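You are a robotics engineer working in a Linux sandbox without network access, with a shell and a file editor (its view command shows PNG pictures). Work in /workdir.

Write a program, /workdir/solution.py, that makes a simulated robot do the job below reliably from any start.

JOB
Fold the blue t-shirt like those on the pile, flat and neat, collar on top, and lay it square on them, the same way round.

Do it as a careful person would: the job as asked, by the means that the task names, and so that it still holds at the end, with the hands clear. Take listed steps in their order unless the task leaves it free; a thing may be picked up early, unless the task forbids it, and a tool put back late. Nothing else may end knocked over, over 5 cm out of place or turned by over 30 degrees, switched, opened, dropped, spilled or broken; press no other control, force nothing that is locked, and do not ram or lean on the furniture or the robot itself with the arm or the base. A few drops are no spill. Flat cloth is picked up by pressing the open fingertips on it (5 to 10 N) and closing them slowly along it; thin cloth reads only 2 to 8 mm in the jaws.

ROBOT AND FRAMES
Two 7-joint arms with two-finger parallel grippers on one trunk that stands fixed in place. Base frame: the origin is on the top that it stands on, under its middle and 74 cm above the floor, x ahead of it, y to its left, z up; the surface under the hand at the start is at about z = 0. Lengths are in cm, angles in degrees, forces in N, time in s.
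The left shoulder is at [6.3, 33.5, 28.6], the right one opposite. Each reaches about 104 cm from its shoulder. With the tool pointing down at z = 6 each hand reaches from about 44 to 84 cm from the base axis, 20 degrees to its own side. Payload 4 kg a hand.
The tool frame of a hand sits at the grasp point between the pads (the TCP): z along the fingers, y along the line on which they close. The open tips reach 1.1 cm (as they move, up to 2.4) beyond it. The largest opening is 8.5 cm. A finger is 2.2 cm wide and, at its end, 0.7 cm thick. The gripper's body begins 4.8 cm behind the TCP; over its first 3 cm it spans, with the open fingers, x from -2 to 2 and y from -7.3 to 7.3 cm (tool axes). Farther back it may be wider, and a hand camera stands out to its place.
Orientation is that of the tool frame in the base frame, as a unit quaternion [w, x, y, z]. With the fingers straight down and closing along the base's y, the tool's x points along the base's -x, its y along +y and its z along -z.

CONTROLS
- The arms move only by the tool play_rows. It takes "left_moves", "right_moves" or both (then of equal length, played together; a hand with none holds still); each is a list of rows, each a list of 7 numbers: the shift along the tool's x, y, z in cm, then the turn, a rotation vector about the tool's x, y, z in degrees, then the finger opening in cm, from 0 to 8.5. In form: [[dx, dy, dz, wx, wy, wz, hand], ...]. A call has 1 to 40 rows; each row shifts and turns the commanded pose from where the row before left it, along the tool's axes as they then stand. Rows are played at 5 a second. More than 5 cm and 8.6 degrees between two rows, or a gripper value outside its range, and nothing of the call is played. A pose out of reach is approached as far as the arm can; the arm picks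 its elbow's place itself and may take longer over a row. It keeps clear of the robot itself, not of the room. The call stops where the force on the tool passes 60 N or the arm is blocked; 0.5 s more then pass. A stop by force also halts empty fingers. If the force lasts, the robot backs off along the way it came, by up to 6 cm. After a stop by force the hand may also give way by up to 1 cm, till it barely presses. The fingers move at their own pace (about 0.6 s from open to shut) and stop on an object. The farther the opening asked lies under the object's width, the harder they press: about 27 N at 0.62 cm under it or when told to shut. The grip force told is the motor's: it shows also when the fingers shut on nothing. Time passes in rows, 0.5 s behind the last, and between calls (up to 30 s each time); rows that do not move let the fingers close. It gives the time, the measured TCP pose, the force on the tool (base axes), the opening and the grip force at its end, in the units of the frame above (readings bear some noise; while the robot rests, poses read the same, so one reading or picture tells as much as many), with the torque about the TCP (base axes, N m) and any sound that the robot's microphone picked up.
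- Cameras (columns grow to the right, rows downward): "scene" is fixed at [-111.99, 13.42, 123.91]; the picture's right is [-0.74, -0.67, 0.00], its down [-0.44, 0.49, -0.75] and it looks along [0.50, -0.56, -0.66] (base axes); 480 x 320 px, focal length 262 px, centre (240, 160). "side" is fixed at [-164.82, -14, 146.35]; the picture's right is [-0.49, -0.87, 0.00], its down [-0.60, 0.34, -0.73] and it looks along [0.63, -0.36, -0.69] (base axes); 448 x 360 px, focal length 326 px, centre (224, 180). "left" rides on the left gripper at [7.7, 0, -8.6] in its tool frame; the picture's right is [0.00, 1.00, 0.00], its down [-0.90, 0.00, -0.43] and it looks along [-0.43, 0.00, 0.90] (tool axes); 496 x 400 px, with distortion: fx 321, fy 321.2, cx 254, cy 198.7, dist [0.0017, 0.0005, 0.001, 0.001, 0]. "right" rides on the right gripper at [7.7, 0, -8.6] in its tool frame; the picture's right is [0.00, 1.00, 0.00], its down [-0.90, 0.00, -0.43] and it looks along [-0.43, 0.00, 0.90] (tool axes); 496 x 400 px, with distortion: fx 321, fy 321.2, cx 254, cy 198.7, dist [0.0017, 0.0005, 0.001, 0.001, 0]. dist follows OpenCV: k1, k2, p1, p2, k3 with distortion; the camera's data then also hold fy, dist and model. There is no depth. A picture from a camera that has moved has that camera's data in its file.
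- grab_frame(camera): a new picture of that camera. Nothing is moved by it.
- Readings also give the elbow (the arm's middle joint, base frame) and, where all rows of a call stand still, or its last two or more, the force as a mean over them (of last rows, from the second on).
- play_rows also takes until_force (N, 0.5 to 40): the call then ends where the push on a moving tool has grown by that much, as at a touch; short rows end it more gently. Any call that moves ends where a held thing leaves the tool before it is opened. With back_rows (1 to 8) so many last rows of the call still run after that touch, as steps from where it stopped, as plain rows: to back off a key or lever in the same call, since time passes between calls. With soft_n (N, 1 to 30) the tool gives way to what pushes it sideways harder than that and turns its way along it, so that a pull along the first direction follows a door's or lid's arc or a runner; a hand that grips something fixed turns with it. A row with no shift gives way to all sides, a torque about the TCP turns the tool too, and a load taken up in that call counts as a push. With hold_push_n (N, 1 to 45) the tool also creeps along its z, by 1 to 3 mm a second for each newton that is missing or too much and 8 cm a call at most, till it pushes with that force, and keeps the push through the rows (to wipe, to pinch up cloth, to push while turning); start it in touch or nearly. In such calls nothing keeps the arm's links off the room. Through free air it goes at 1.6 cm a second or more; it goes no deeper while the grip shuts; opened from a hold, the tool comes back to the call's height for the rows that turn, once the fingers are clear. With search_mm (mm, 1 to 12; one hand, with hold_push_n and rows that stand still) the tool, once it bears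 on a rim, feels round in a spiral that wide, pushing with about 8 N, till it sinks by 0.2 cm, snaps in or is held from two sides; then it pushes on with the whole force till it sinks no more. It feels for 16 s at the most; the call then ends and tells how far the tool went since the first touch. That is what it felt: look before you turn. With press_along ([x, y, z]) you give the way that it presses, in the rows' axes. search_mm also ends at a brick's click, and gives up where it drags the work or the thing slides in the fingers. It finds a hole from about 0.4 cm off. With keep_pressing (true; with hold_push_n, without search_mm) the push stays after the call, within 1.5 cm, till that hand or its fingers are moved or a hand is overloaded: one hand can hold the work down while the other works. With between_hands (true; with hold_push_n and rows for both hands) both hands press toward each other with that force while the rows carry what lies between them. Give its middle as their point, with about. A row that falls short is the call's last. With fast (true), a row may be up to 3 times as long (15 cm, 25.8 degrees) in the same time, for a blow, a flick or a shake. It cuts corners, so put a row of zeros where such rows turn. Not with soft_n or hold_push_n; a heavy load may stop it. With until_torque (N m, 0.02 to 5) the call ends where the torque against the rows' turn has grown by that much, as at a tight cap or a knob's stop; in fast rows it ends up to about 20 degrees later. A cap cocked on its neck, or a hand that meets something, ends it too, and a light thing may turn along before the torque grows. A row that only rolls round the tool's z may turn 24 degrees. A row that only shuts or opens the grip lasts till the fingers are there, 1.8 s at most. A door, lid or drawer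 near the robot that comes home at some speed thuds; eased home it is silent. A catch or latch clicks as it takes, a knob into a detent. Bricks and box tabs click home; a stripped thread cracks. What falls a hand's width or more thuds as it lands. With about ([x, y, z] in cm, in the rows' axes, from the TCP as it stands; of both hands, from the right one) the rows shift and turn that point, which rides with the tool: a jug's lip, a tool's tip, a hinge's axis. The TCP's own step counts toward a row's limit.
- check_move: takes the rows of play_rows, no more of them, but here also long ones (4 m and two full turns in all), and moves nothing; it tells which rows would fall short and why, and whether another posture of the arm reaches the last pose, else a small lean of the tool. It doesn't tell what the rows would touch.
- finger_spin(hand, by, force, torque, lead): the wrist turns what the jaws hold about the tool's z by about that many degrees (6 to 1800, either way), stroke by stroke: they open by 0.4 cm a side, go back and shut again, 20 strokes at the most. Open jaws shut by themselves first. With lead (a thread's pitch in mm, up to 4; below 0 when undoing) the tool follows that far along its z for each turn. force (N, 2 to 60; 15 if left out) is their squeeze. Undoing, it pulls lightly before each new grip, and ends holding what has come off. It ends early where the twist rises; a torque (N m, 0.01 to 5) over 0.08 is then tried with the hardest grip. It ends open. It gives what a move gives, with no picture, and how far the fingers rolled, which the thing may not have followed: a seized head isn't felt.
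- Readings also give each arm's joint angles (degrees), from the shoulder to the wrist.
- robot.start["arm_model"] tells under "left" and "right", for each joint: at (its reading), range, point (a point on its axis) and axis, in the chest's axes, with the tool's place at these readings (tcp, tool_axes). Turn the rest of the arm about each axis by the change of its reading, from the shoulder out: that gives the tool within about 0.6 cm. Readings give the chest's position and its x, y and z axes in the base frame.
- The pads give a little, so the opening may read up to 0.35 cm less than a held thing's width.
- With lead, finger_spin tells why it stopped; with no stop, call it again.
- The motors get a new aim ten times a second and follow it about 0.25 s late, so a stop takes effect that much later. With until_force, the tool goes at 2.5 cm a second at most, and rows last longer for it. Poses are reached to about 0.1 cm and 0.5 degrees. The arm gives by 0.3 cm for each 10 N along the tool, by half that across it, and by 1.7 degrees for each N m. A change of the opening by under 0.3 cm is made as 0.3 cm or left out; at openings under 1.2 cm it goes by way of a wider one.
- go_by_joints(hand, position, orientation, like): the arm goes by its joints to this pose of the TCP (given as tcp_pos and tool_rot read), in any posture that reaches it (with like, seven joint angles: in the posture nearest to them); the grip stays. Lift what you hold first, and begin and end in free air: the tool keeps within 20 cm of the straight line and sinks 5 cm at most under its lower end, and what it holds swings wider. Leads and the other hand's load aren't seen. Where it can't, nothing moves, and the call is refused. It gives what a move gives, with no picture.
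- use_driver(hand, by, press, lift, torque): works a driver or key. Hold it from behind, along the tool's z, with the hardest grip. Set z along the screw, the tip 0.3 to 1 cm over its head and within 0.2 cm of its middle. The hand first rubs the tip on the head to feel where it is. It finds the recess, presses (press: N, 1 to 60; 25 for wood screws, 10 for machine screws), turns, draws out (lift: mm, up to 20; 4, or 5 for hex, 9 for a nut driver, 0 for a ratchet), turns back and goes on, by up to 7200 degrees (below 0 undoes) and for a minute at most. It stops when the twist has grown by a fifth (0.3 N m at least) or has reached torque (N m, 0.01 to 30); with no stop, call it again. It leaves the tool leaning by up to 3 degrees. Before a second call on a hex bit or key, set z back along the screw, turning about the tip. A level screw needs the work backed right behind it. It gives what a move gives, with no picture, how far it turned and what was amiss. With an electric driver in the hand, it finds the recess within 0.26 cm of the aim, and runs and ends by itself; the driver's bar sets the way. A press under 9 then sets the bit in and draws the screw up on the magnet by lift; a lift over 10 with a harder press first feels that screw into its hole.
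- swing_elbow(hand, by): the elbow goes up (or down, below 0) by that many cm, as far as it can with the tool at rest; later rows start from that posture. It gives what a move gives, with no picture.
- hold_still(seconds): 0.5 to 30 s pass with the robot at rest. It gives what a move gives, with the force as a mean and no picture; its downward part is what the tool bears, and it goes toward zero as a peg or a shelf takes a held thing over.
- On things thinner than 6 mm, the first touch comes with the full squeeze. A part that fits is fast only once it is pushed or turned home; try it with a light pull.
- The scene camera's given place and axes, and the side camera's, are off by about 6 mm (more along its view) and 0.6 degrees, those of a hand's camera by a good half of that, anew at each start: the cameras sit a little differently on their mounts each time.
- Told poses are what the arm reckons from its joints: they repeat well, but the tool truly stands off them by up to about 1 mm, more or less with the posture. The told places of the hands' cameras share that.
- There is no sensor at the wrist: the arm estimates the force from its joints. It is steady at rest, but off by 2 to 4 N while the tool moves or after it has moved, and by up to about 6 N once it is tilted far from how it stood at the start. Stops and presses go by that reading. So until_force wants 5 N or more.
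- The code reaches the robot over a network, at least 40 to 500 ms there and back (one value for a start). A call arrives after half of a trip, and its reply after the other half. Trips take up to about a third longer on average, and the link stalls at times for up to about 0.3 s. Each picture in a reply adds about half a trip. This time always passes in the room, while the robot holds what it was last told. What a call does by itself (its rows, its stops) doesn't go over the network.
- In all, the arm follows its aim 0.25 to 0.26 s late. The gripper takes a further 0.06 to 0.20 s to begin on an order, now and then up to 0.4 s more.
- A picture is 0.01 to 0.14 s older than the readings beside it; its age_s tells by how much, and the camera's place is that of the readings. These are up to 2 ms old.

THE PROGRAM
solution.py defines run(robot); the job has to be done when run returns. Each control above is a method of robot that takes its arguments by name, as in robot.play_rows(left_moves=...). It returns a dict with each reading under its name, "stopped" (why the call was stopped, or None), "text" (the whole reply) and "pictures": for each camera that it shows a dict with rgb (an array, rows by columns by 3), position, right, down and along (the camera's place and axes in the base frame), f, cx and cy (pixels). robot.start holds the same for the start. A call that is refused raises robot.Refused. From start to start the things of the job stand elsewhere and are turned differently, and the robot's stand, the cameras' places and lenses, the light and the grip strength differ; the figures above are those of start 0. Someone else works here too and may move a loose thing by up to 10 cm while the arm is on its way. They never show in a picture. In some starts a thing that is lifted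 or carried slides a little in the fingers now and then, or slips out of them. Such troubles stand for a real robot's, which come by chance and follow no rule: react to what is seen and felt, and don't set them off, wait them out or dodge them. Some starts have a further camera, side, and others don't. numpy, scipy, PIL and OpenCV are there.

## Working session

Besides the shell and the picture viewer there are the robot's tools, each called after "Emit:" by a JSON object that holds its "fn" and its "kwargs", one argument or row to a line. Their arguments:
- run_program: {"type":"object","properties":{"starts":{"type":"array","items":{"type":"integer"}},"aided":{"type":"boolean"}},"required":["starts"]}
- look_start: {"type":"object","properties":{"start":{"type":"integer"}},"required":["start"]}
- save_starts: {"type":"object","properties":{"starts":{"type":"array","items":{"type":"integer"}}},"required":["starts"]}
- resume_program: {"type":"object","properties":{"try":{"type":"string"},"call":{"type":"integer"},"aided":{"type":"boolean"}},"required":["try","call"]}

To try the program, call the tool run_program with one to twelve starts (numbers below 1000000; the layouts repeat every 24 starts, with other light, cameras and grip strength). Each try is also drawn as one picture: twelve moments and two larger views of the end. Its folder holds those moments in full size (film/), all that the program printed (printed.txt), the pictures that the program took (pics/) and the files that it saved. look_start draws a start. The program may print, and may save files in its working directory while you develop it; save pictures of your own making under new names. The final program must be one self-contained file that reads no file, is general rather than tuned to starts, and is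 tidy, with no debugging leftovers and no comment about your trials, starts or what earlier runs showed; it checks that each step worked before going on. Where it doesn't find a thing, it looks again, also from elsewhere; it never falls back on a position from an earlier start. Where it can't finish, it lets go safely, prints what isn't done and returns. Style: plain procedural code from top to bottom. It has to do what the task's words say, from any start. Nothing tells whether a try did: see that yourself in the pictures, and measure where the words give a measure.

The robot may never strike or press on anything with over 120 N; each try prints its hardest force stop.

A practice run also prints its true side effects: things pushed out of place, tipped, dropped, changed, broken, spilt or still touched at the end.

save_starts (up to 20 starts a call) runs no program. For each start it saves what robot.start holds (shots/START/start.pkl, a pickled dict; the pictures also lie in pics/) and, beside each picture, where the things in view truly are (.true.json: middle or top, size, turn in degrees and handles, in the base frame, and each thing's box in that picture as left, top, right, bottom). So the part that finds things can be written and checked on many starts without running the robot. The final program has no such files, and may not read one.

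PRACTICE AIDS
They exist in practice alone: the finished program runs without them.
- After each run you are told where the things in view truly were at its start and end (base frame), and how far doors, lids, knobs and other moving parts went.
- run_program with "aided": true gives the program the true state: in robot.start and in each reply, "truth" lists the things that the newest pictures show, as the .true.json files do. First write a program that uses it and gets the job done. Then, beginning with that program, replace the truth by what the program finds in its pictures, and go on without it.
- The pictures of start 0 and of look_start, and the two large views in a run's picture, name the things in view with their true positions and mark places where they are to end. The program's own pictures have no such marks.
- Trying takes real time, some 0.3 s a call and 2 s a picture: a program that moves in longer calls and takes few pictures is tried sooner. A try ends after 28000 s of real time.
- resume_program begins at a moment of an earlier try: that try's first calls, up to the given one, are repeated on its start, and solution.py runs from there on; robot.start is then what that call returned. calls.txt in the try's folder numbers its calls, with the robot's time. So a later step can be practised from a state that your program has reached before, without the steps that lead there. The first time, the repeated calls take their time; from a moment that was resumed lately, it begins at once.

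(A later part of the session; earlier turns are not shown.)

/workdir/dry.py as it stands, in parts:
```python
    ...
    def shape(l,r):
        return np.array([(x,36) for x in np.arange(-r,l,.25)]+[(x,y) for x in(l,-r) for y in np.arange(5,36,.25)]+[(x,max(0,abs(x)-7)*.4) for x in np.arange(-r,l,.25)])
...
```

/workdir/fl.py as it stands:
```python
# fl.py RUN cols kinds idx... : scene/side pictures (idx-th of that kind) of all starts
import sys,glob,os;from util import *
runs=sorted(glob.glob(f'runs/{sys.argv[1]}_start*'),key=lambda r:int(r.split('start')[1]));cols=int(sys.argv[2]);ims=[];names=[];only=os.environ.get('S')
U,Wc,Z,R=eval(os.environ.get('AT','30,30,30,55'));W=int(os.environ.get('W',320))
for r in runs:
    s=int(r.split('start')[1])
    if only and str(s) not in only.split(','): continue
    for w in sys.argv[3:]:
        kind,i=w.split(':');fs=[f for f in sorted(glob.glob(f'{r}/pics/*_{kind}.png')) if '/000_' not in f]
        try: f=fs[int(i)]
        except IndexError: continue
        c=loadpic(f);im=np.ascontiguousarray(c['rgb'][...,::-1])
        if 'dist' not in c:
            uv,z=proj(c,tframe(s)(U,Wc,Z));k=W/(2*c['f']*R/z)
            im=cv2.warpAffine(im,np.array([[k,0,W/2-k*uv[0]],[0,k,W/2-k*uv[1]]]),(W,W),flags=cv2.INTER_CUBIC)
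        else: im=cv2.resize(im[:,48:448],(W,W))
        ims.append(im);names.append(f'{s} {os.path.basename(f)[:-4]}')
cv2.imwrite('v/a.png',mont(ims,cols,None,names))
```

Emit:
{"fn": "run_program", "kwargs": {
  "starts": [0,2,6,11,12,13,14,16,18,19,3,15],
  "aided": true
}}

```text
start 0: the program ran to its end; ended at 161 s after 72 calls; force stops 0; side effects: none; picture: runs/028_start0/film.png
truly, at the start (base frame, cm): blue t-shirt middle [32.8, -20.2, 3.3], its own corners (two of the hem, then the upper outer ends) [[40.0, -40.8, 0.2], [12.1, -16.6, 0.2], [34.7, -7.3, 0.1], [42.3, -17.0, 0.1]], the middle of its top edge [35.7, -17.9, 7.3], 25% lying open; folded blue t-shirt middle [53.4, -58.2, 2.9], turned -44.0 degrees; folded blue t-shirt middle [54.3, -56.6, 0.9], turned -46.0 degrees
truly, at the end (base frame, cm): blue t-shirt middle [49.7, -64.5, 5.7], its own corners (two of the hem, then the upper outer ends) [[58.0, -69.9, 4.9], [41.8, -70.1, 4.1], [51.3, -57.7, 4.1], [54.5, -58.5, 4.4]], the middle of its top edge [61.8, -48.7, 4.1], 28% lying open; folded blue t-shirt middle [52.6, -58.6, 2.9], turned -44.0 degrees

start 2: the program ran to its end; ended at 121 s after 52 calls; force stops 0; side effects: uniform was pushed out of place; picture: runs/028_start2/film.png
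truly, at the start (base frame, cm): blue t-shirt middle [38.8, -23.8, 3.3], its own corners (two of the hem, then the upper outer ends) [[45.1, -44.6, 0.2], [18.3, -19.2, 0.2], [41.3, -11.0, 0.1], [48.4, -21.0, 0.1]], the middle of its top edge [41.8, -21.6, 7.3], 25% lying open; folded blue t-shirt middle [55.9, -61.8, 2.9], turned -46.0 degrees; folded blue t-shirt middle [56.9, -60.5, 0.9], turned -49.0 degrees
truly, at the end (base frame, cm): blue t-shirt middle [30.9, -15.9, 1.4], its own corners (two of the hem, then the upper outer ends) [[11.3, -11.7, 1.8], [33.0, -37.4, 2.2], [49.8, -28.2, 0.1], [21.2, 6.2, 0.2]], the middle of its top edge [45.9, -2.0, 0.4], 45% lying open; folded blue t-shirt middle [42.3, -48.0, 2.9], turned -45.0 degrees
EXC Trouble("the shirt's print was not found")

start 6: the program ran to its end; ended at 108 s after 52 calls; force stops 1, the hardest at 60 N; side effects: uniform was pushed out of place; uniform is still touched; works tee is still touched; picture: runs/028_start6/film.png
truly, at the start (base frame, cm): blue t-shirt middle [34.7, -17.3, 3.3], its own corners (two of the hem, then the upper outer ends) [[42.3, -37.7, 0.2], [13.9, -14.2, 0.2], [36.3, -4.4, 0.1], [44.1, -13.9, 0.1]], the middle of its top edge [37.5, -14.9, 7.3], 25% lying open; folded blue t-shirt middle [53.4, -58.2, 2.9], turned -44.0 degrees; folded blue t-shirt middle [54.3, -56.6, 0.9], turned -46.0 degrees
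truly, at the end (base frame, cm): blue t-shirt middle [36.4, -15.4, 1.4], its own corners (two of the hem, then the upper outer ends) [[8.6, -8.2, 0.3], [37.5, -34.0, 0.1], [57.7, -26.2, 0.1], [24.0, 1.6, 0.1]], the middle of its top edge [50.4, -2.7, 0.2], 45% lying open; folded blue t-shirt middle [43.0, -48.5, 2.8], turned -43.0 degrees; folded blue t-shirt middle [44.4, -47.6, 0.9], turned -44.0 degrees; duster middle [-10.6, -12.3, 1.7], its own corners [[-10.7, -4.7, 0.1], [-3.1, -5.6, 1.1], [-14.5, -18.3, 0.1], [-21.3, -11.6, 0.1]], 24% lying open
EXC Trouble('a move was stopped: stopped in row 7 (right hand): the force on the tool passed its limit at 60 N (the readings are from after the stop); the

start 11: the program ran to its end; ended at 113 s after 52 calls; force stops 0; side effects: uniform was pushed out of place; picture: runs/028_start11/film.png
truly, at the start (base frame, cm): blue t-shirt middle [33.5, -23.7, 3.3], its own corners (two of the hem, then the upper outer ends) [[37.1, -45.1, 0.2], [13.7, -16.6, 0.2], [37.5, -11.3, 0.1], [43.4, -22.1, 0.1]], the middle of its top edge [36.7, -21.8, 7.3], 25% lying open; folded blue t-shirt middle [57.2, -54.5, 2.9], turned -43.0 degrees; folded blue t-shirt middle [57.9, -52.9, 0.9], turned -45.0 degrees
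truly, at the end (base frame, cm): blue t-shirt middle [32.0, -15.6, 1.3], its own corners (two of the hem, then the upper outer ends) [[12.0, -10.9, 2.3], [34.6, -39.2, 0.1], [44.3, -27.1, 0.1], [17.6, -0.7, 0.1]], the middle of its top edge [45.8, -1.3, 0.2], 43% lying open; folded blue t-shirt middle [47.4, -45.4, 2.9], turned -42.0 degrees; folded blue t-shirt middle [48.6, -44.6, 0.9], turned -43.0 degrees
EXC Trouble("the shirt's print was not found")

start 12: the program ran to its end; ended at 92 s after 38 calls; force stops 0; side effects: works tee is still touched; picture: runs/028_start12/film.png
truly, at the start (base frame, cm): blue t-shirt middle [32.8, -20.7, 3.3], its own corners (two of the hem, then the upper outer ends) [[39.4, -41.4, 0.2], [12.3, -16.4, 0.2], [35.1, -7.8, 0.1], [42.4, -17.7, 0.1]], the middle of its top edge [35.8, -18.4, 7.3], 25% lying open; folded blue t-shirt middle [53.4, -58.2, 2.9], turned -44.0 degrees; folded blue t-shirt middle [54.3, -56.6, 0.9], turned -46.0 degrees
truly, at the end (base frame, cm): blue t-shirt middle [39.5, -14.2, 1.6], its own corners (two of the hem, then the upper outer ends) [[6.5, -8.4, 1.0], [45.4, -18.1, 0.2], [56.9, -24.7, 0.1], [20.1, 0.9, 0.8]], the middle of its top edge [52.2, -2.3, 0.2], 41% lying open; duster middle [-10.6, -12.3, 1.7], its own corners [[-10.7, -4.7, 0.1], [-3.1, -5.6, 1.1], [-14.5, -18.3, 0.1], [-21.3, -11.6, 0.1]], 24% lying open; folded blue t-shirt middle [54.3, -56.6, 0.9], turned -46.0 degrees; folded blue t-shirt middle [53.4, -58.2, 2.9], turned -44.0 degrees
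EXC Trouble('a move was stopped: stopped in row 15 (right hand): the held thing left the tool; the commanded pose is now the measured one')

start 13: the program ran to its end; ended at 30 s after 17 calls; force stops 1, the hardest at 60 N; side effects: works tee is still touched; picture: runs/028_start13/film.png
truly, at the start (base frame, cm): blue t-shirt middle [33.7, -20.2, 3.3], its own corners (two of the hem, then the upper outer ends) [[38.4, -41.5, 0.2], [13.6, -14.1, 0.2], [37.1, -7.6, 0.1], [43.5, -18.2, 0.1]], the middle of its top edge [36.9, -18.2, 7.3], 25% lying open; folded blue t-shirt middle [57.5, -53.9, 2.9], turned -45.0 degrees; folded blue t-shirt middle [58.5, -52.5, 0.9], turned -48.0 degrees
truly, at the end (base frame, cm): blue t-shirt middle [34.2, -19.6, 3.9], its own corners (two of the hem, then the upper outer ends) [[39.2, -20.9, 9.5], [13.5, -14.3, 0.2], [37.1, -7.6, 0.1], [43.5, -18.2, 0.1]], the middle of its top edge [37.2, -18.3, 7.2], 19% lying open; folded blue t-shirt middle [58.5, -52.5, 0.9], turned -48.0 degrees; folded blue t-shirt middle [57.5, -53.9, 2.9], turned -45.0 degrees
EXC Trouble('a move was stopped: stopped in row 7 (right hand): the force on the tool passed its limit at 60 N (the readings are from after the stop) (han

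start 14: the program ran to its end; ended at 111 s after 51 calls; force stops 0; side effects: uniform was pushed out of place; picture: runs/028_start14/film.png
truly, at the start (base frame, cm): blue t-shirt middle [33.4, -23.3, 3.3], its own corners (two of the hem, then the upper outer ends) [[38.6, -44.4, 0.2], [13.1, -17.7, 0.2], [36.5, -10.6, 0.1], [43.1, -20.9, 0.1]], the middle of its top edge [36.5, -21.2, 7.3], 25% lying open; folded blue t-shirt middle [54.2, -57.0, 2.9], turned -46.0 degrees; folded blue t-shirt middle [55.2, -55.6, 0.9], turned -48.0 degrees
truly, at the end (base frame, cm): blue t-shirt middle [34.0, -12.2, 1.4], its own corners (two of the hem, then the upper outer ends) [[8.8, -8.4, 2.0], [35.1, -32.3, 2.7], [48.2, -24.4, 0.4], [19.9, 2.4, 0.3]], the middle of its top edge [46.4, -0.7, 0.2], 40% lying open; folded blue t-shirt middle [44.2, -46.5, 2.9], turned -45.0 degrees
EXC Trouble("the shirt's print was not found")

start 16: the program ran to its end; ended at 113 s after 47 calls; force stops 0; side effects: uniform was pushed out of place; picture: runs/028_start16/film.png
truly, at the start (base frame, cm): blue t-shirt middle [33.8, -20.1, 3.3], its own corners (two of the hem, then the upper outer ends) [[37.7, -41.5, 0.2], [14.0, -13.2, 0.2], [37.8, -7.6, 0.1], [43.7, -18.4, 0.1]], the middle of its top edge [37.1, -18.2, 7.3], 25% lying open; folded blue t-shirt middle [59.1, -51.7, 2.9], turned -47.0 degrees; folded blue t-shirt middle [60.2, -50.5, 0.9], turned -49.0 degrees
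truly, at the end (base frame, cm): blue t-shirt middle [32.9, -15.5, 1.4], its own corners (two of the hem, then the upper outer ends) [[7.6, -8.5, 3.2], [34.9, -37.9, 0.3], [50.8, -20.1, 1.4], [23.8, 0.6, 0.1]], the middle of its top edge [48.5, -0.8, 0.2], 45% lying open; folded blue t-shirt middle [49.9, -42.6, 2.9], turned -45.0 degrees; folded blue t-shirt middle [51.6, -42.0, 0.9], turned -47.0 degrees
EXC Trouble("the shirt's print was not found")

start 18: the program ran to its end; ended at 107 s after 49 calls; force stops 0; side effects: uniform was pushed out of place; picture: runs/028_start18/film.png
truly, at the start (base frame, cm): blue t-shirt middle [33.8, -20.2, 3.3], its own corners (two of the hem, then the upper outer ends) [[39.6, -41.2, 0.2], [13.4, -15.1, 0.2], [36.6, -7.5, 0.1], [43.5, -17.6, 0.1]], the middle of its top edge [36.9, -18.1, 7.3], 25% lying open; folded blue t-shirt middle [54.4, -56.6, 2.9], turned -45.0 degrees; folded blue t-shirt middle [55.3, -55.1, 0.9], turned -48.0 degrees
truly, at the end (base frame, cm): blue t-shirt middle [30.4, -12.6, 1.5], its own corners (two of the hem, then the upper outer ends) [[6.5, -9.5, 1.5], [35.5, -37.1, 0.2], [45.6, -26.8, 0.9], [19.9, 9.7, 1.0]], the middle of its top edge [44.8, 0.2, 0.4], 44% lying open; folded blue t-shirt middle [44.6, -47.4, 2.9], turned -43.0 degrees; folded blue t-shirt middle [45.9, -46.6, 0.9], turned -45.0 degrees
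EXC Trouble("the shirt's print was not found")

start 19: the program ran to its end; ended at 118 s after 54 calls; force stops 0; side effects: uniform was pushed out of place; picture: runs/028_start19/film.png
truly, at the start (base frame, cm): blue t-shirt middle [31.8, -23.2, 3.3], its own corners (two of the hem, then the upper outer ends) [[37.6, -44.2, 0.2], [11.5, -18.0, 0.2], [34.7, -10.5, 0.1], [41.6, -20.6, 0.1]], the middle of its top edge [34.9, -21.1, 7.3], 25% lying open; folded blue t-shirt middle [56.0, -54.7, 2.9], turned -45.0 degrees; folded blue t-shirt middle [56.9, -53.3, 0.9], turned -48.0 degrees
truly, at the end (base frame, cm): blue t-shirt middle [34.3, -12.8, 1.3], its own corners (two of the hem, then the upper outer ends) [[9.6, -7.6, 1.1], [36.6, -35.1, 2.8], [46.8, -25.5, 0.1], [20.3, 2.5, 0.4]], the middle of its top edge [47.4, -1.8, 0.5], 42% lying open; folded blue t-shirt middle [46.5, -45.6, 2.9], turned -43.0 degrees; folded blue t-shirt middle [47.9, -44.8, 0.9], turned -45.0 degrees
EXC Trouble("the shirt's print was not found")

start 3: the program ran to its end; ended at 126 s after 55 calls; force stops 0; side effects: uniform was pushed out of place; picture: runs/028_start3/film.png
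truly, at the start (base frame, cm): blue t-shirt middle [30.5, -18.6, 3.3], its own corners (two of the hem, then the upper outer ends) [[19.4, -37.3, 0.2], [20.0, -0.4, 0.2], [41.6, -11.8, 0.1], [39.1, -23.8, 0.1]], the middle of its top edge [34.2, -19.4, 7.3], 25% lying open; folded blue t-shirt middle [16.7, -58.9, 2.9], turned -89.0 degrees; folded blue t-shirt middle [18.4, -58.4, 0.9], turned -91.0 degrees
truly, at the end (base frame, cm): blue t-shirt middle [35.0, -2.1, 1.2], its own corners (two of the hem, then the upper outer ends) [[19.1, 21.0, 1.6], [23.8, -21.8, 0.8], [37.8, -27.3, 0.1], [36.8, 17.6, 0.1]], the middle of its top edge [54.3, -1.3, 0.2], 46% lying open; folded blue t-shirt middle [37.5, -45.4, 2.9], turned -87.0 degrees; folded blue t-shirt middle [38.2, -45.3, 0.9], turned -88.0 degrees
EXC Trouble("the shirt's print was not found")

start 15: the program ran to its end; ended at 114 s after 53 calls; force stops 0; side effects: uniform was pushed out of place; picture: runs/028_start15/film.png
truly, at the start (base frame, cm): blue t-shirt middle [30.3, -16.8, 3.3], its own corners (two of the hem, then the upper outer ends) [[21.8, -36.8, 0.2], [17.6, -0.1, 0.2], [40.5, -8.6, 0.1], [39.5, -20.9, 0.1]], the middle of its top edge [34.1, -17.0, 7.3], 25% lying open; folded blue t-shirt middle [23.4, -59.0, 2.9], turned -88.0 degrees; folded blue t-shirt middle [25.0, -58.3, 0.9], turned -90.0 degrees
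truly, at the end (base frame, cm): blue t-shirt middle [34.5, 1.3, 1.3], its own corners (two of the hem, then the upper outer ends) [[20.9, 15.5, 3.0], [19.3, -27.0, 2.5], [37.4, -18.4, 0.1], [38.0, 21.0, 0.1]], the middle of its top edge [55.3, 2.3, 0.2], 49% lying open; folded blue t-shirt middle [37.5, -45.9, 2.9], turned -86.0 degrees; folded blue t-shirt middle [37.2, -45.6, 0.9], turned -87.0 degrees
EXC Trouble("the shirt's print was not found")
```

```bash
cd /workdir; for s in 0 2 6 11 12 13 14 3; do echo == $s; grep -h -E "^   \* (open|shirt|pile|corner |end)|^  File.*in (roll|fold|spread|take|push|print)" runs/028_start$s/log.txt | cut -c1-130; done; K=3.2 python3 res.py 028 6 open:0 shirt:0
```

```text
== 0
   * pile {'frame': ('F', [0.2, 30.7], 0.8), 'sun': [-0.2, 49.6], 'width': 27.29, 'length': 35.15} 3.96
   * corner [-0.2, -0.2]
   * corner [-1.1, -0.2]
   * open ('F', [40.3, 7.2], -2.4) 20.54 17.63 -16.74
   * pile ('F', [14.1, 31.8], 2.4)
   * shirt ('F', [41.3, 9.2], 0.7) 32.67 -0.01 -17.63
   * end ('F', [14.1, 31.8], 2.4)
   * end ('F', [0.2, 31.6], 0.8)
== 2
   * pile {'frame': ('F', [-0.4, 30.5], -1.6), 'sun': [0.0, 49.6], 'width': 27.96, 'length': 35.67} 3.91
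   * corner [-0.0, 0.5]
   * corner [-0.0, 1.1]
   * open ('F', [49.7, 12.8], 4.5) 17.22 21.2 -18.26
   * pile ('F', [20.9, 31.7], 0.0)
  File "solution.py", line 1138, in roll_onto_pile
  File "solution.py", line 1123, in print_frame
== 6
   * pile {'frame': ('F', [0.2, 31.4], 0.8), 'sun': [-0.1, 50.3], 'width': 27.53, 'length': 35.37} 3.9
   * corner [0.2, -0.2]
   * corner [-0.5, -0.5]
   * open ('F', [46.2, 9.4], 2.5) 20.73 21.05 -17.06
   * pile ('F', [14.5, 31.8], 1.6)
   * shirt ('F', [63.8, 17.6], 78.7) 46.8 0.18 -25.81
  File "solution.py", line 1146, in roll_onto_pile
  File "solution.py", line 1061, in take_fold
== 11
   * pile {'frame': ('F', [0.7, 26.0], 2.2), 'sun': [-0.1, 44.7], 'width': 27.19, 'length': 34.9} 3.89
   * corner [0.0, 0.1]
   * corner [0.3, -0.5]
   * open ('F', [45.1, 12.9], 0.3) 20.33 21.2 -18.5
   * pile ('F', [14.1, 25.9], 2.9)
  File "solution.py", line 1138, in roll_onto_pile
  File "solution.py", line 1123, in print_frame
== 12
   * pile {'frame': ('F', [0.2, 30.3], 0.8), 'sun': [-0.1, 49.3], 'width': 27.56, 'length': 35.45} 4.03
   * corner [0.1, 0.6]
   * corner [0.2, 0.4]
   * open ('F', [45.2, 9.8], 1.4) 20.73 20.64 -16.9
  File "solution.py", line 1091, in fold_hem_under
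== 13
   * pile {'frame': ('F', [-0.3, 24.1], -0.8), 'sun': [-0.2, 43.3], 'width': 27.78, 'length': 35.84} 3.91
   * corner [0.1, 0.0]
  File "solution.py", line 988, in take_hem
  File "solution.py", line 947, in take_corner
== 14
   * pile {'frame': ('F', [-0.6, 30.0], -1.7), 'sun': [-0.1, 48.9], 'width': 27.49, 'length': 35.39} 3.93
   * corner [-0.1, -0.1]
   * corner [0.0, -0.3]
   * open ('F', [44.2, 9.3], 2.8) 20.24 17.37 -16.78
   * pile ('F', [13.9, 28.9], -1.0)
  File "solution.py", line 1138, in roll_onto_pile
  File "solution.py", line 1123, in print_frame
== 3
   * pile {'frame': ('F', [0.3, 30.8], 1.1), 'sun': [-0.1, 49.6], 'width': 27.13, 'length': 35.05} 3.87
   * corner [-0.0, -0.2]
   * corner [-0.6, -0.3]
   * open ('F', [56.8, 10.2], 0.0) 18.51 19.45 -18.64
   * pile ('F', [14.7, 10.1], 3.4)
  File "solution.py", line 1138, in roll_onto_pile
  File "solution.py", line 1123, in print_frame
```

View /workdir/v/a.png

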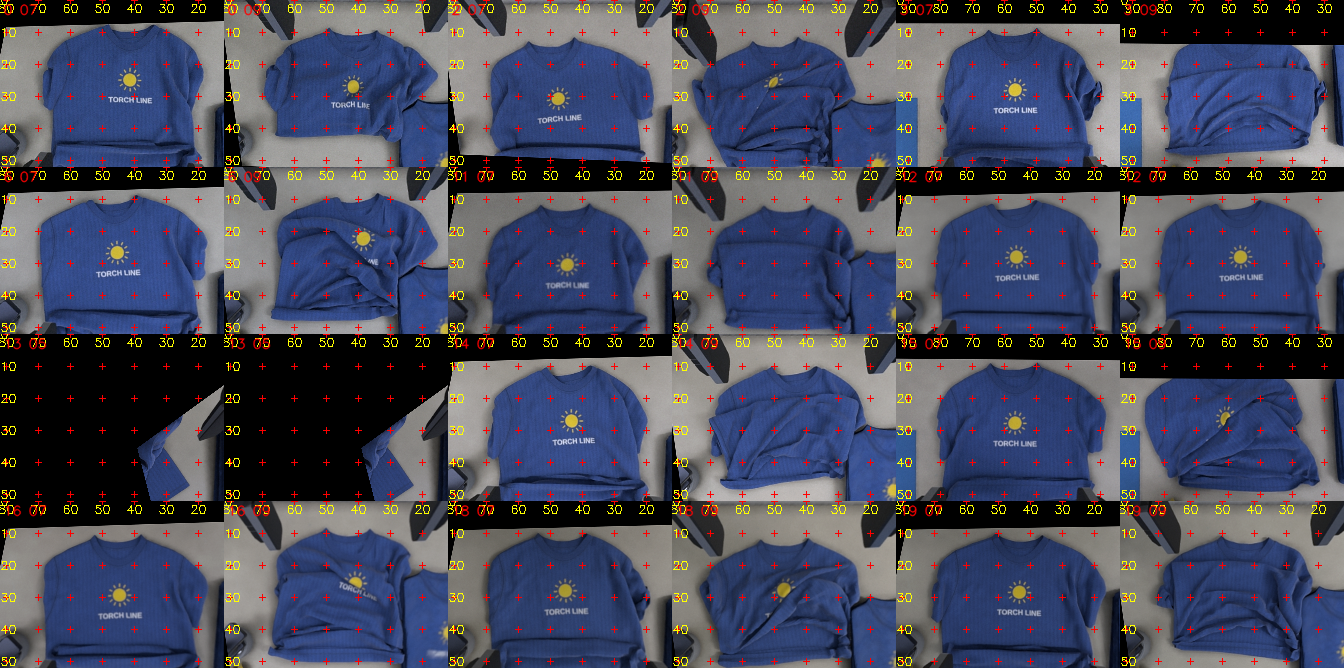

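```bash
cd /workdir && grep -v "^  File\|^    [a-z~ ]*[\^~(]" runs/028_start13/log.txt | tail -12 | cut -c1-230; grep "R \[" runs/028_start13/log.txt; for s in 0 2 6 11 3; do grep -A9 "\* open" runs/028_start$s/log.txt | grep "wait" | cut -c1-150; done; S=0 python3 res.py 028 2 end:0 end:1; cp v/a.png v/b.png; S=0 AT=25,35,20,45 W=300 python3 fl.py 028 4 scene:1 scene:2 side:0 scene:3; python3 -c "
import cv2,numpy as np
a=cv2.imread('v/a.png');b=cv2.imread('v/b.png');h=max(a.shape[0],b.shape[0]);cv2.imwrite('v/a.png',np.hstack([np.pad(i,((0,h-i.shape[0]),(0,0),(0,0))) for i in(a,b)]))"
```

```text
   * wait 30
[103s t=27.4] play  l:[35.6, 31.4, 15.7] [-15, -30, 30] Fz-0.2 o0.32 r:[-2.5, 43.3, 43.8] [11, -11, 135] Fz2.1 o0.0
      J [40, 46, -7, 76, -34, 53, 126] dE3 c0 [-14, 28, 15, 49, -2, 90, -19] dE2 c0 lerr2 w13
[140s t=29.8] play stopped in row 7 (right hand): the force on the tool passed its limit at 60 N (the readings are from after the stop) (hand on the other arm); the commanded pose is now the measured one l:[38.7, 32.4, 14.2] [-15,
      J [36, 44, -12, 86, -38, 45, 135] dE4 c0 [27, 0, -8, 109, 18, 71, -56] dE1 c0 rerr25 w55
Traceback (most recent call last):
<run_path>.Trouble: a move was stopped: stopped in row 7 (right hand): the force on the tool passed its limit at 60 N (the readings are from after the stop) (hand on the other arm); the commanded pose is now the measured one

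   R [51.2, 63.7, 28.6] pole [78.8, 44.6] L [97.9, 17.0, 28.6]
[568s t=79.3] wait  l:[61.9, 42.0, 2.8] [-6, 6, 133] Fz4.4 o0.36 r:[23.8, 43.7, 3.0] [-6, 6, 132] Fz14.3 o0.85
[524s t=71.3] wait  l:[64.4, 46.4, 3.1] [-13, 11, 137] Fz8.0 o0.84 r:[23.3, 44.2, 2.9] [-7, 6, 137] Fz7.5 o0.25
[533s t=79.8] wait  l:[64.1, 48.7, 3.0] [-19, 19, 135] Fz8.8 o0.28 r:[23.4, 48.1, 2.7] [-6, 6, 135] Fz5.9 o0.84
[662s t=80.1] wait  l:[74.7, 46.0, 3.0] [0, 18, 89] Fz14.0 o0.61 r:[38.4, 46.0, 3.1] [0, -27, 270] Fz14.2 o0.84
```

View /workdir/v/a.png

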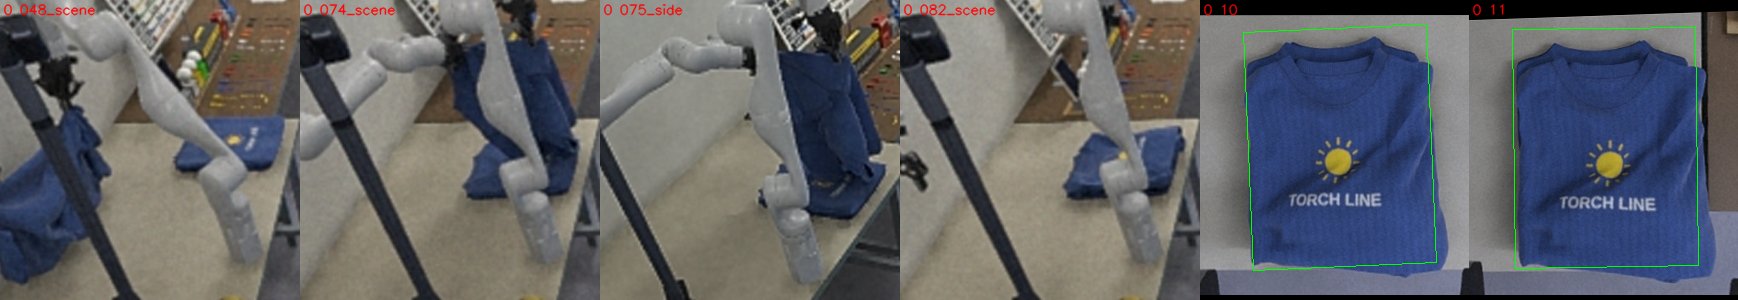

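```bash
cd /workdir && grep "stopped in row 7" runs/028_start13/log.txt | head -1 | cut -c200-420; grep -c . runs/028_start13/calls.txt; tail -3 runs/028_start13/calls.txt | cut -c1-400; grep -h "plan " runs/028_start*/log.txt | cut -c1-170 | head -20; grep -h -o "out of reach.*" runs/028_start*/log.txt | cut -c1-200; grep -A14 "\* shirt" runs/028_start0/log.txt | grep -v "^      J" | cut -c1-150
```

```text
 one l:[38.7, 32.4, 14.2] [-15, -33, 27] Fz0.1 o0.32 r:[37.9, 35.6, 30.6] [10, -13, 166] Fz3.1 o8.61
17
15 24.9 s hold_still
16 27.4 s play_rows
17 29.8 s play_rows
   plan left [0, 0, 0, 0, 0, 0, 0, 0, 0, 0, 0, 0, 0, 0, 12, 19] worst [67.0, 14.6, 74.6] [ 75.   0. 148.]
   plan left [13, 2, 1, 5, 2, 7, 0, 0, 0, 0, 0, 0, 0, 0, 0, 0, 0, 0, 0] worst [66.8, 9.3, 75.1] [ 60.   0. 147.]
   plan left [0, 0, 0, 0, 0, 0, 0, 0, 0, 0, 0, 0, 0, 0, 2, 18, 9] worst [66.9, 17.1, 72.4] [ 60. -15. 250.]
   plan left [9, 1, 0, 0, 2, 0, 3, 0, 0, 0, 0, 0, 0, 0, 0, 0, 0, 0, 0, 0] worst [66.7, 9.9, 78.6] [ 75.  15. 250.]
   plan left [0, 0, 0, 0, 0, 0, 0, 0, 0, 0, 0, 0, 0, 0, 9, 17] worst [67.5, 14.6, 74.6] [ 75.   0. 150.]
   plan left [9, 2, 2, 3, 2, 9, 0, 0, 0, 0, 0, 0, 0, 0, 0, 0, 0, 0, 0] worst [67.1, 17.4, 63.0] [ 30. -15. 150.]
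   plan left [0, 0, 0, 0, 0, 0, 0, 0, 0, 0, 0, 0, 0, 0, 12, 18] worst [67.2, 14.6, 74.6] [ 75.   0. 153.]
   plan left [12, 2, 1, 5, 2, 7, 0, 0, 0, 0, 0, 0, 0, 0, 0, 0, 0, 0, 0] worst [66.9, 9.5, 75.2] [ 60.   0. 153.]
   plan right [12, 11, 0, 0, 0, 0, 0, 0, 0, 0, 0, 0, 0, 0, 0, 0] worst [54.3, 47.2, 7.7] [ 15.   0. 153.]
   plan left [0, 0, 0, 0, 0, 0, 0, 0, 0, 0, 0, 0, 0, 0, 5, 24, 15] worst [67.0, 17.1, 72.4] [ 60. -15. 157.]
   plan left [11, 2, 1, 1, 4, 1, 4, 0, 0, 0, 0, 0, 0, 0, 0, 0, 0, 0, 0, 0] worst [66.9, 10.0, 78.5] [ 75.  15. 156.]
   plan left [0, 0, 0, 0, 0, 0, 0, 0, 0, 0, 0, 0, 0, 0, 9, 14] worst [66.4, 14.6, 74.6] [ 75.   0. 152.]
   plan left [0, 0, 0, 0, 0, 0, 0, 0, 0, 0, 0, 0, 0, 0, 9, 14] worst [67.1, 14.6, 74.6] [ 75.   0. 245.]
   plan left [9, 1, 1, 4, 1, 2, 0, 0, 0, 0, 0, 0, 0, 0, 0, 0, 0, 0, 0] worst [66.9, 9.5, 75.2] [ 60.   0. 260.]
   plan left [0, 0, 0, 0, 0, 0, 0, 0, 0, 0, 0, 0, 0, 0, 9, 12] worst [67.1, 14.6, 74.6] [ 75.   0. 156.]
out of reach, approached as far as the arm can: row 1
out of reach, approached as far as the arm can: row 1
out of reach, approached as far as the arm can: row 1
out of reach, approached as far as the arm can: row 1
out of reach, approached as far as the arm can: row 1
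out of reach, approached as far as the arm can: row 1
out of reach, approached as far as the arm can: row 1
out of reach, approached as far as the arm can: row 1
out of reach, approached as far as the arm can: row 1
out of reach, approached as far as the arm can: row 1
out of reach, approached as far as the arm can: row 1
out of reach, approached as far as the arm can: row 1
out of reach, approached as far as the arm can: row 1
out of reach, approached as far as the arm can: row 1
out of reach, approached as far as the arm can: row 6 (row 6: the arm would meet the other arm; short by 2.2 cm and 5.0 degrees)
out of reach, approached as far as the arm can: row 1
out of reach, approached as far as the arm can: row 1
out of reach, approached as far as the arm can: row 1
out of reach, approached as far as the arm can: row 1
out of reach, approached as far as the arm can: row 1
out of reach, approached as far as the arm can: row 1
out of reach, approached as far as the arm can: row 1
out of reach, approached as far as the arm can: row 7 (row 7: the arm would meet the other arm; short by 7.6 cm and 11.0 degrees)
out of reach, approached as far as the arm can: row 1
out of reach, approached as far as the arm can: row 1
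out of reach, approached as far as the arm can: row 1
out of reach, approached as far as the arm can: row 1
out of reach, approached as far as the arm can: row 1
out of reach, approached as far as the arm can: row 1
out of reach, approached as far as the arm can: row 1
out of reach, approached as far as the arm can: row 1
   * shirt ('F', [41.3, 9.2], 0.7) 32.67 -0.01 -17.63
[740s t=116.6] play  l:[55.0, 19.0, 11.3] [-6, -7, 226] Fz0.4 o5.53 r:[55.1, 38.2, 11.5] [-7, -6, 225] Fz-1.5 o5.53
[741s t=118.0] swing right  l:[55.0, 19.0, 11.4] [-6, -7, 226] Fz0.0 o5.53 r:[55.1, 38.2, 11.5] [-7, -6, 225] Fz-2.2 o5.53 right hand out of reach, ap
[769s t=121.6] play  l:[55.2, 19.1, 2.7] [-6, -6, 226] Fz6.5 o0.49 r:[54.9, 38.2, 3.0] [-6, -7, 226] Fz10.7 o0.68
[780s t=122.8] wait  l:[55.2, 19.1, 2.7] [-6, -6, 226] Fz6.4 o0.49 r:[54.9, 38.2, 3.0] [-6, -7, 226] Fz10.7 o0.68
[836s t=130.3] play  l:[12.7, 42.3, 45.9] [41, -52, 222] Fz-1.1 o0.49 r:[9.7, 61.6, 46.7] [-2, -11, 227] Fz-1.7 o0.65
   own [[9.2, 53.1, 19.8], [12.8, 64.5, 4.1], [15.3, 49.3, 4.6], [16.3, 46.8, 28.4]] neck [10.7, 35.0, 33.2] open 0.1 top 46.7
   own [[9.0, 52.9, 19.8], [12.8, 64.5, 4.1], [15.3, 49.3, 4.6], [16.4, 46.9, 28.4]] neck [11.4, 35.3, 33.2] open 0.1 top 46.6
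[895s t=138.4] play  l:[27.0, 43.3, 7.7] [16, -27, 225] Fz0.4 o0.43 r:[24.9, 62.3, 8.2] [-11, -3, 228] Fz0.8 o0.59
```

```bash
cd /workdir && grep -B3 -A3 "would meet the other" runs/028_start*/log.txt | cut -c1-200 | sed 's/runs.028_//'; grep -h "swing" runs/028_start*/log.txt | cut -c1-20,150-330 | head -5
```

```text
start16/log.txt-      J [74, 24, 16, 51, 5, 102, -104] dE2 c0 [14, 41, 49, 41, -1, 84, 127] dE7 c1 lerr1 w26
start16/log.txt-   cam 7
start16/log.txt-   * open ('F', [45.5, 12.0], 1.1) 20.32 20.09 -18.35
start16/log.txt:[494s t=73.1] play  l:[53.8, 36.4, 34.6] [4, 5, 196] Fz0.0 o4.04 r:[5.0, 38.9, 31.5] [4, -20, 230] Fz-0.9 o3.96 left hand out of reach, approached as far as the arm can: row 6
start16/log.txt-      J [77, 26, 10, 67, 2, 91, -85] dE1 c0 [6, 25, 17, 77, 12, 72, 56] dE3 c0 lerr48 w26 rerr57 w38
start16/log.txt-[531s t=77.4] play  l:[64.4, 48.2, 3.3] [-13, 12, 136] Fz11.6 o0.72 r:[24.4, 47.2, 2.7] [-6, 6, 136] Fz4.1 o0.72
start16/log.txt-      J [72, 50, -12, 90, -2, 55, -36] dE5 c1 [0, 37, 23, 124, -32, 34, 4] dE7 c0 lerr1 w27 rerr2 w47
--
start2/log.txt-[528s t=73.4] posture  l:[50.2, 22.3, 45.9] [-5, -16, 45] Fz-0.7 o8.47 r:[-8.1, 37.9, 43.3] [42, 35, 219] Fz0.7 o8.47
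start2/log.txt-      J [31, 28, -24, 46, -3, 98, 83] dE4 c0 [-40, 47, 14, 36, -65, 93, 83] dE2 c1
start2/log.txt-   wanted left [ 31.  28. -23.  46.  -3.  98.  83.]
start2/log.txt:[532s t=77.3] play  l:[61.0, 47.5, 17.9] [-19, 14, 129] Fz-0.5 o4.05 r:[25.3, 47.0, 11.3] [-7, 6, 140] Fz-1.0 o4.05 left hand out of reach, approached as far as the arm can: ro
start2/log.txt-      J [85, 50, 28, 61, -31, 95, -8] dE6 c4 [4, 30, 33, 113, -23, 52, 2] dE8 c4 lerr31 w14 rerr8 w46
start2/log.txt-[533s t=78.4] swing left  l:[61.0, 47.5, 17.9] [-19, 14, 129] Fz-0.3 o4.05 r:[25.3, 47.0, 11.3] [-7, 6, 140] Fz-1.0 o4.05 left hand out of reach, approached as far as the arm c
start2/log.txt-      J [82, 49, 21, 61, -27, 94, -11] dE5 c4 [4, 30, 33, 113, -23, 52, 2] dE8 c4
[156s t=32.5] swing proached as far as the arm can: row 1
[517s t=72.9] swing hed as far as the arm can: row 1
[519s t=74.8] swing oached as far as the arm can: row 1
[741s t=118.0] swingpproached as far as the arm can: row 1
[137s t=28.8] swing pproached as far as the arm can: row 1
```

```bash
cd /workdir && for f in $(grep -l "held thing left" runs/0*/log.txt runs/0*/printed.txt); do echo $f; grep -B2 -m1 "held thing left" $f | grep -v "^      J" | cut -c1-250; done; ls -d runs/02*_start* | wc -l
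```

```text
runs/022_start39/log.txt
[612s t=78.6] wait  l:[78.4, 39.1, 2.8] [0, 18, 89] Fz9.0 o0.75 r:[39.6, 40.1, 2.8] [-1, -17, 268] Fz8.7 o0.24
[636s t=80.5] play stopped in row 4 (left hand): the held thing left the tool; the commanded pose is now the measured one l:[78.3, 33.6, 10.5] [1, 18, 88] Fz0.5 o0.0 r:[39.5, 34.9, 10.4] [0, -18, 268] Fz1.3 o0.24
runs/027_start3/log.txt
[907s t=156.5] play  l:[64.6, 20.0, 38.5] [0, 0, 150] Fz0.2 o8.53 r:[16.6, 27.9, 2.4] [1, -18, 271] Fz12.6 o8.79
[914s t=157.7] play stopped in row 3 (right hand): the held thing left the tool; the commanded pose is now the measured one l:[64.6, 20.0, 38.5] [0, 0, 150] Fz0.3 o8.53 r:[18.1, 28.2, 8.9] [0, -18, 271] Fz-4.9 o8.53
runs/028_start12/log.txt
   own [[69.6, 16.4, 31.2], [33.7, 24.5, 4.8], [23.9, 19.3, 5.7], [65.3, 29.3, 1.2]] neck [40.7, 9.2, 0.2] open 0.23 top 33.7
[709s t=91.6] play stopped in row 15 (right hand): the held thing left the tool; the commanded pose is now the measured one l:[64.8, 45.9, 3.7] [-13, 13, 136] Fz0.7 o0.4 r:[22.9, 45.7, 3.5] [9, 23, 138] Fz0.9 o0.0
runs/022_start39/printed.txt
EXC Trouble('a move was stopped: stopped in row 4 (left hand): the held thing left the tool; the commanded pose is now the measured one')
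runs/027_start3/printed.txt
EXC Trouble('a move was stopped: stopped in row 3 (right hand): the held thing left the tool; the commanded pose is now the measured one')
runs/028_start12/printed.txt
EXC Trouble('a move was stopped: stopped in row 15 (right hand): the held thing left the tool; the commanded pose is now the measured one')
86
```

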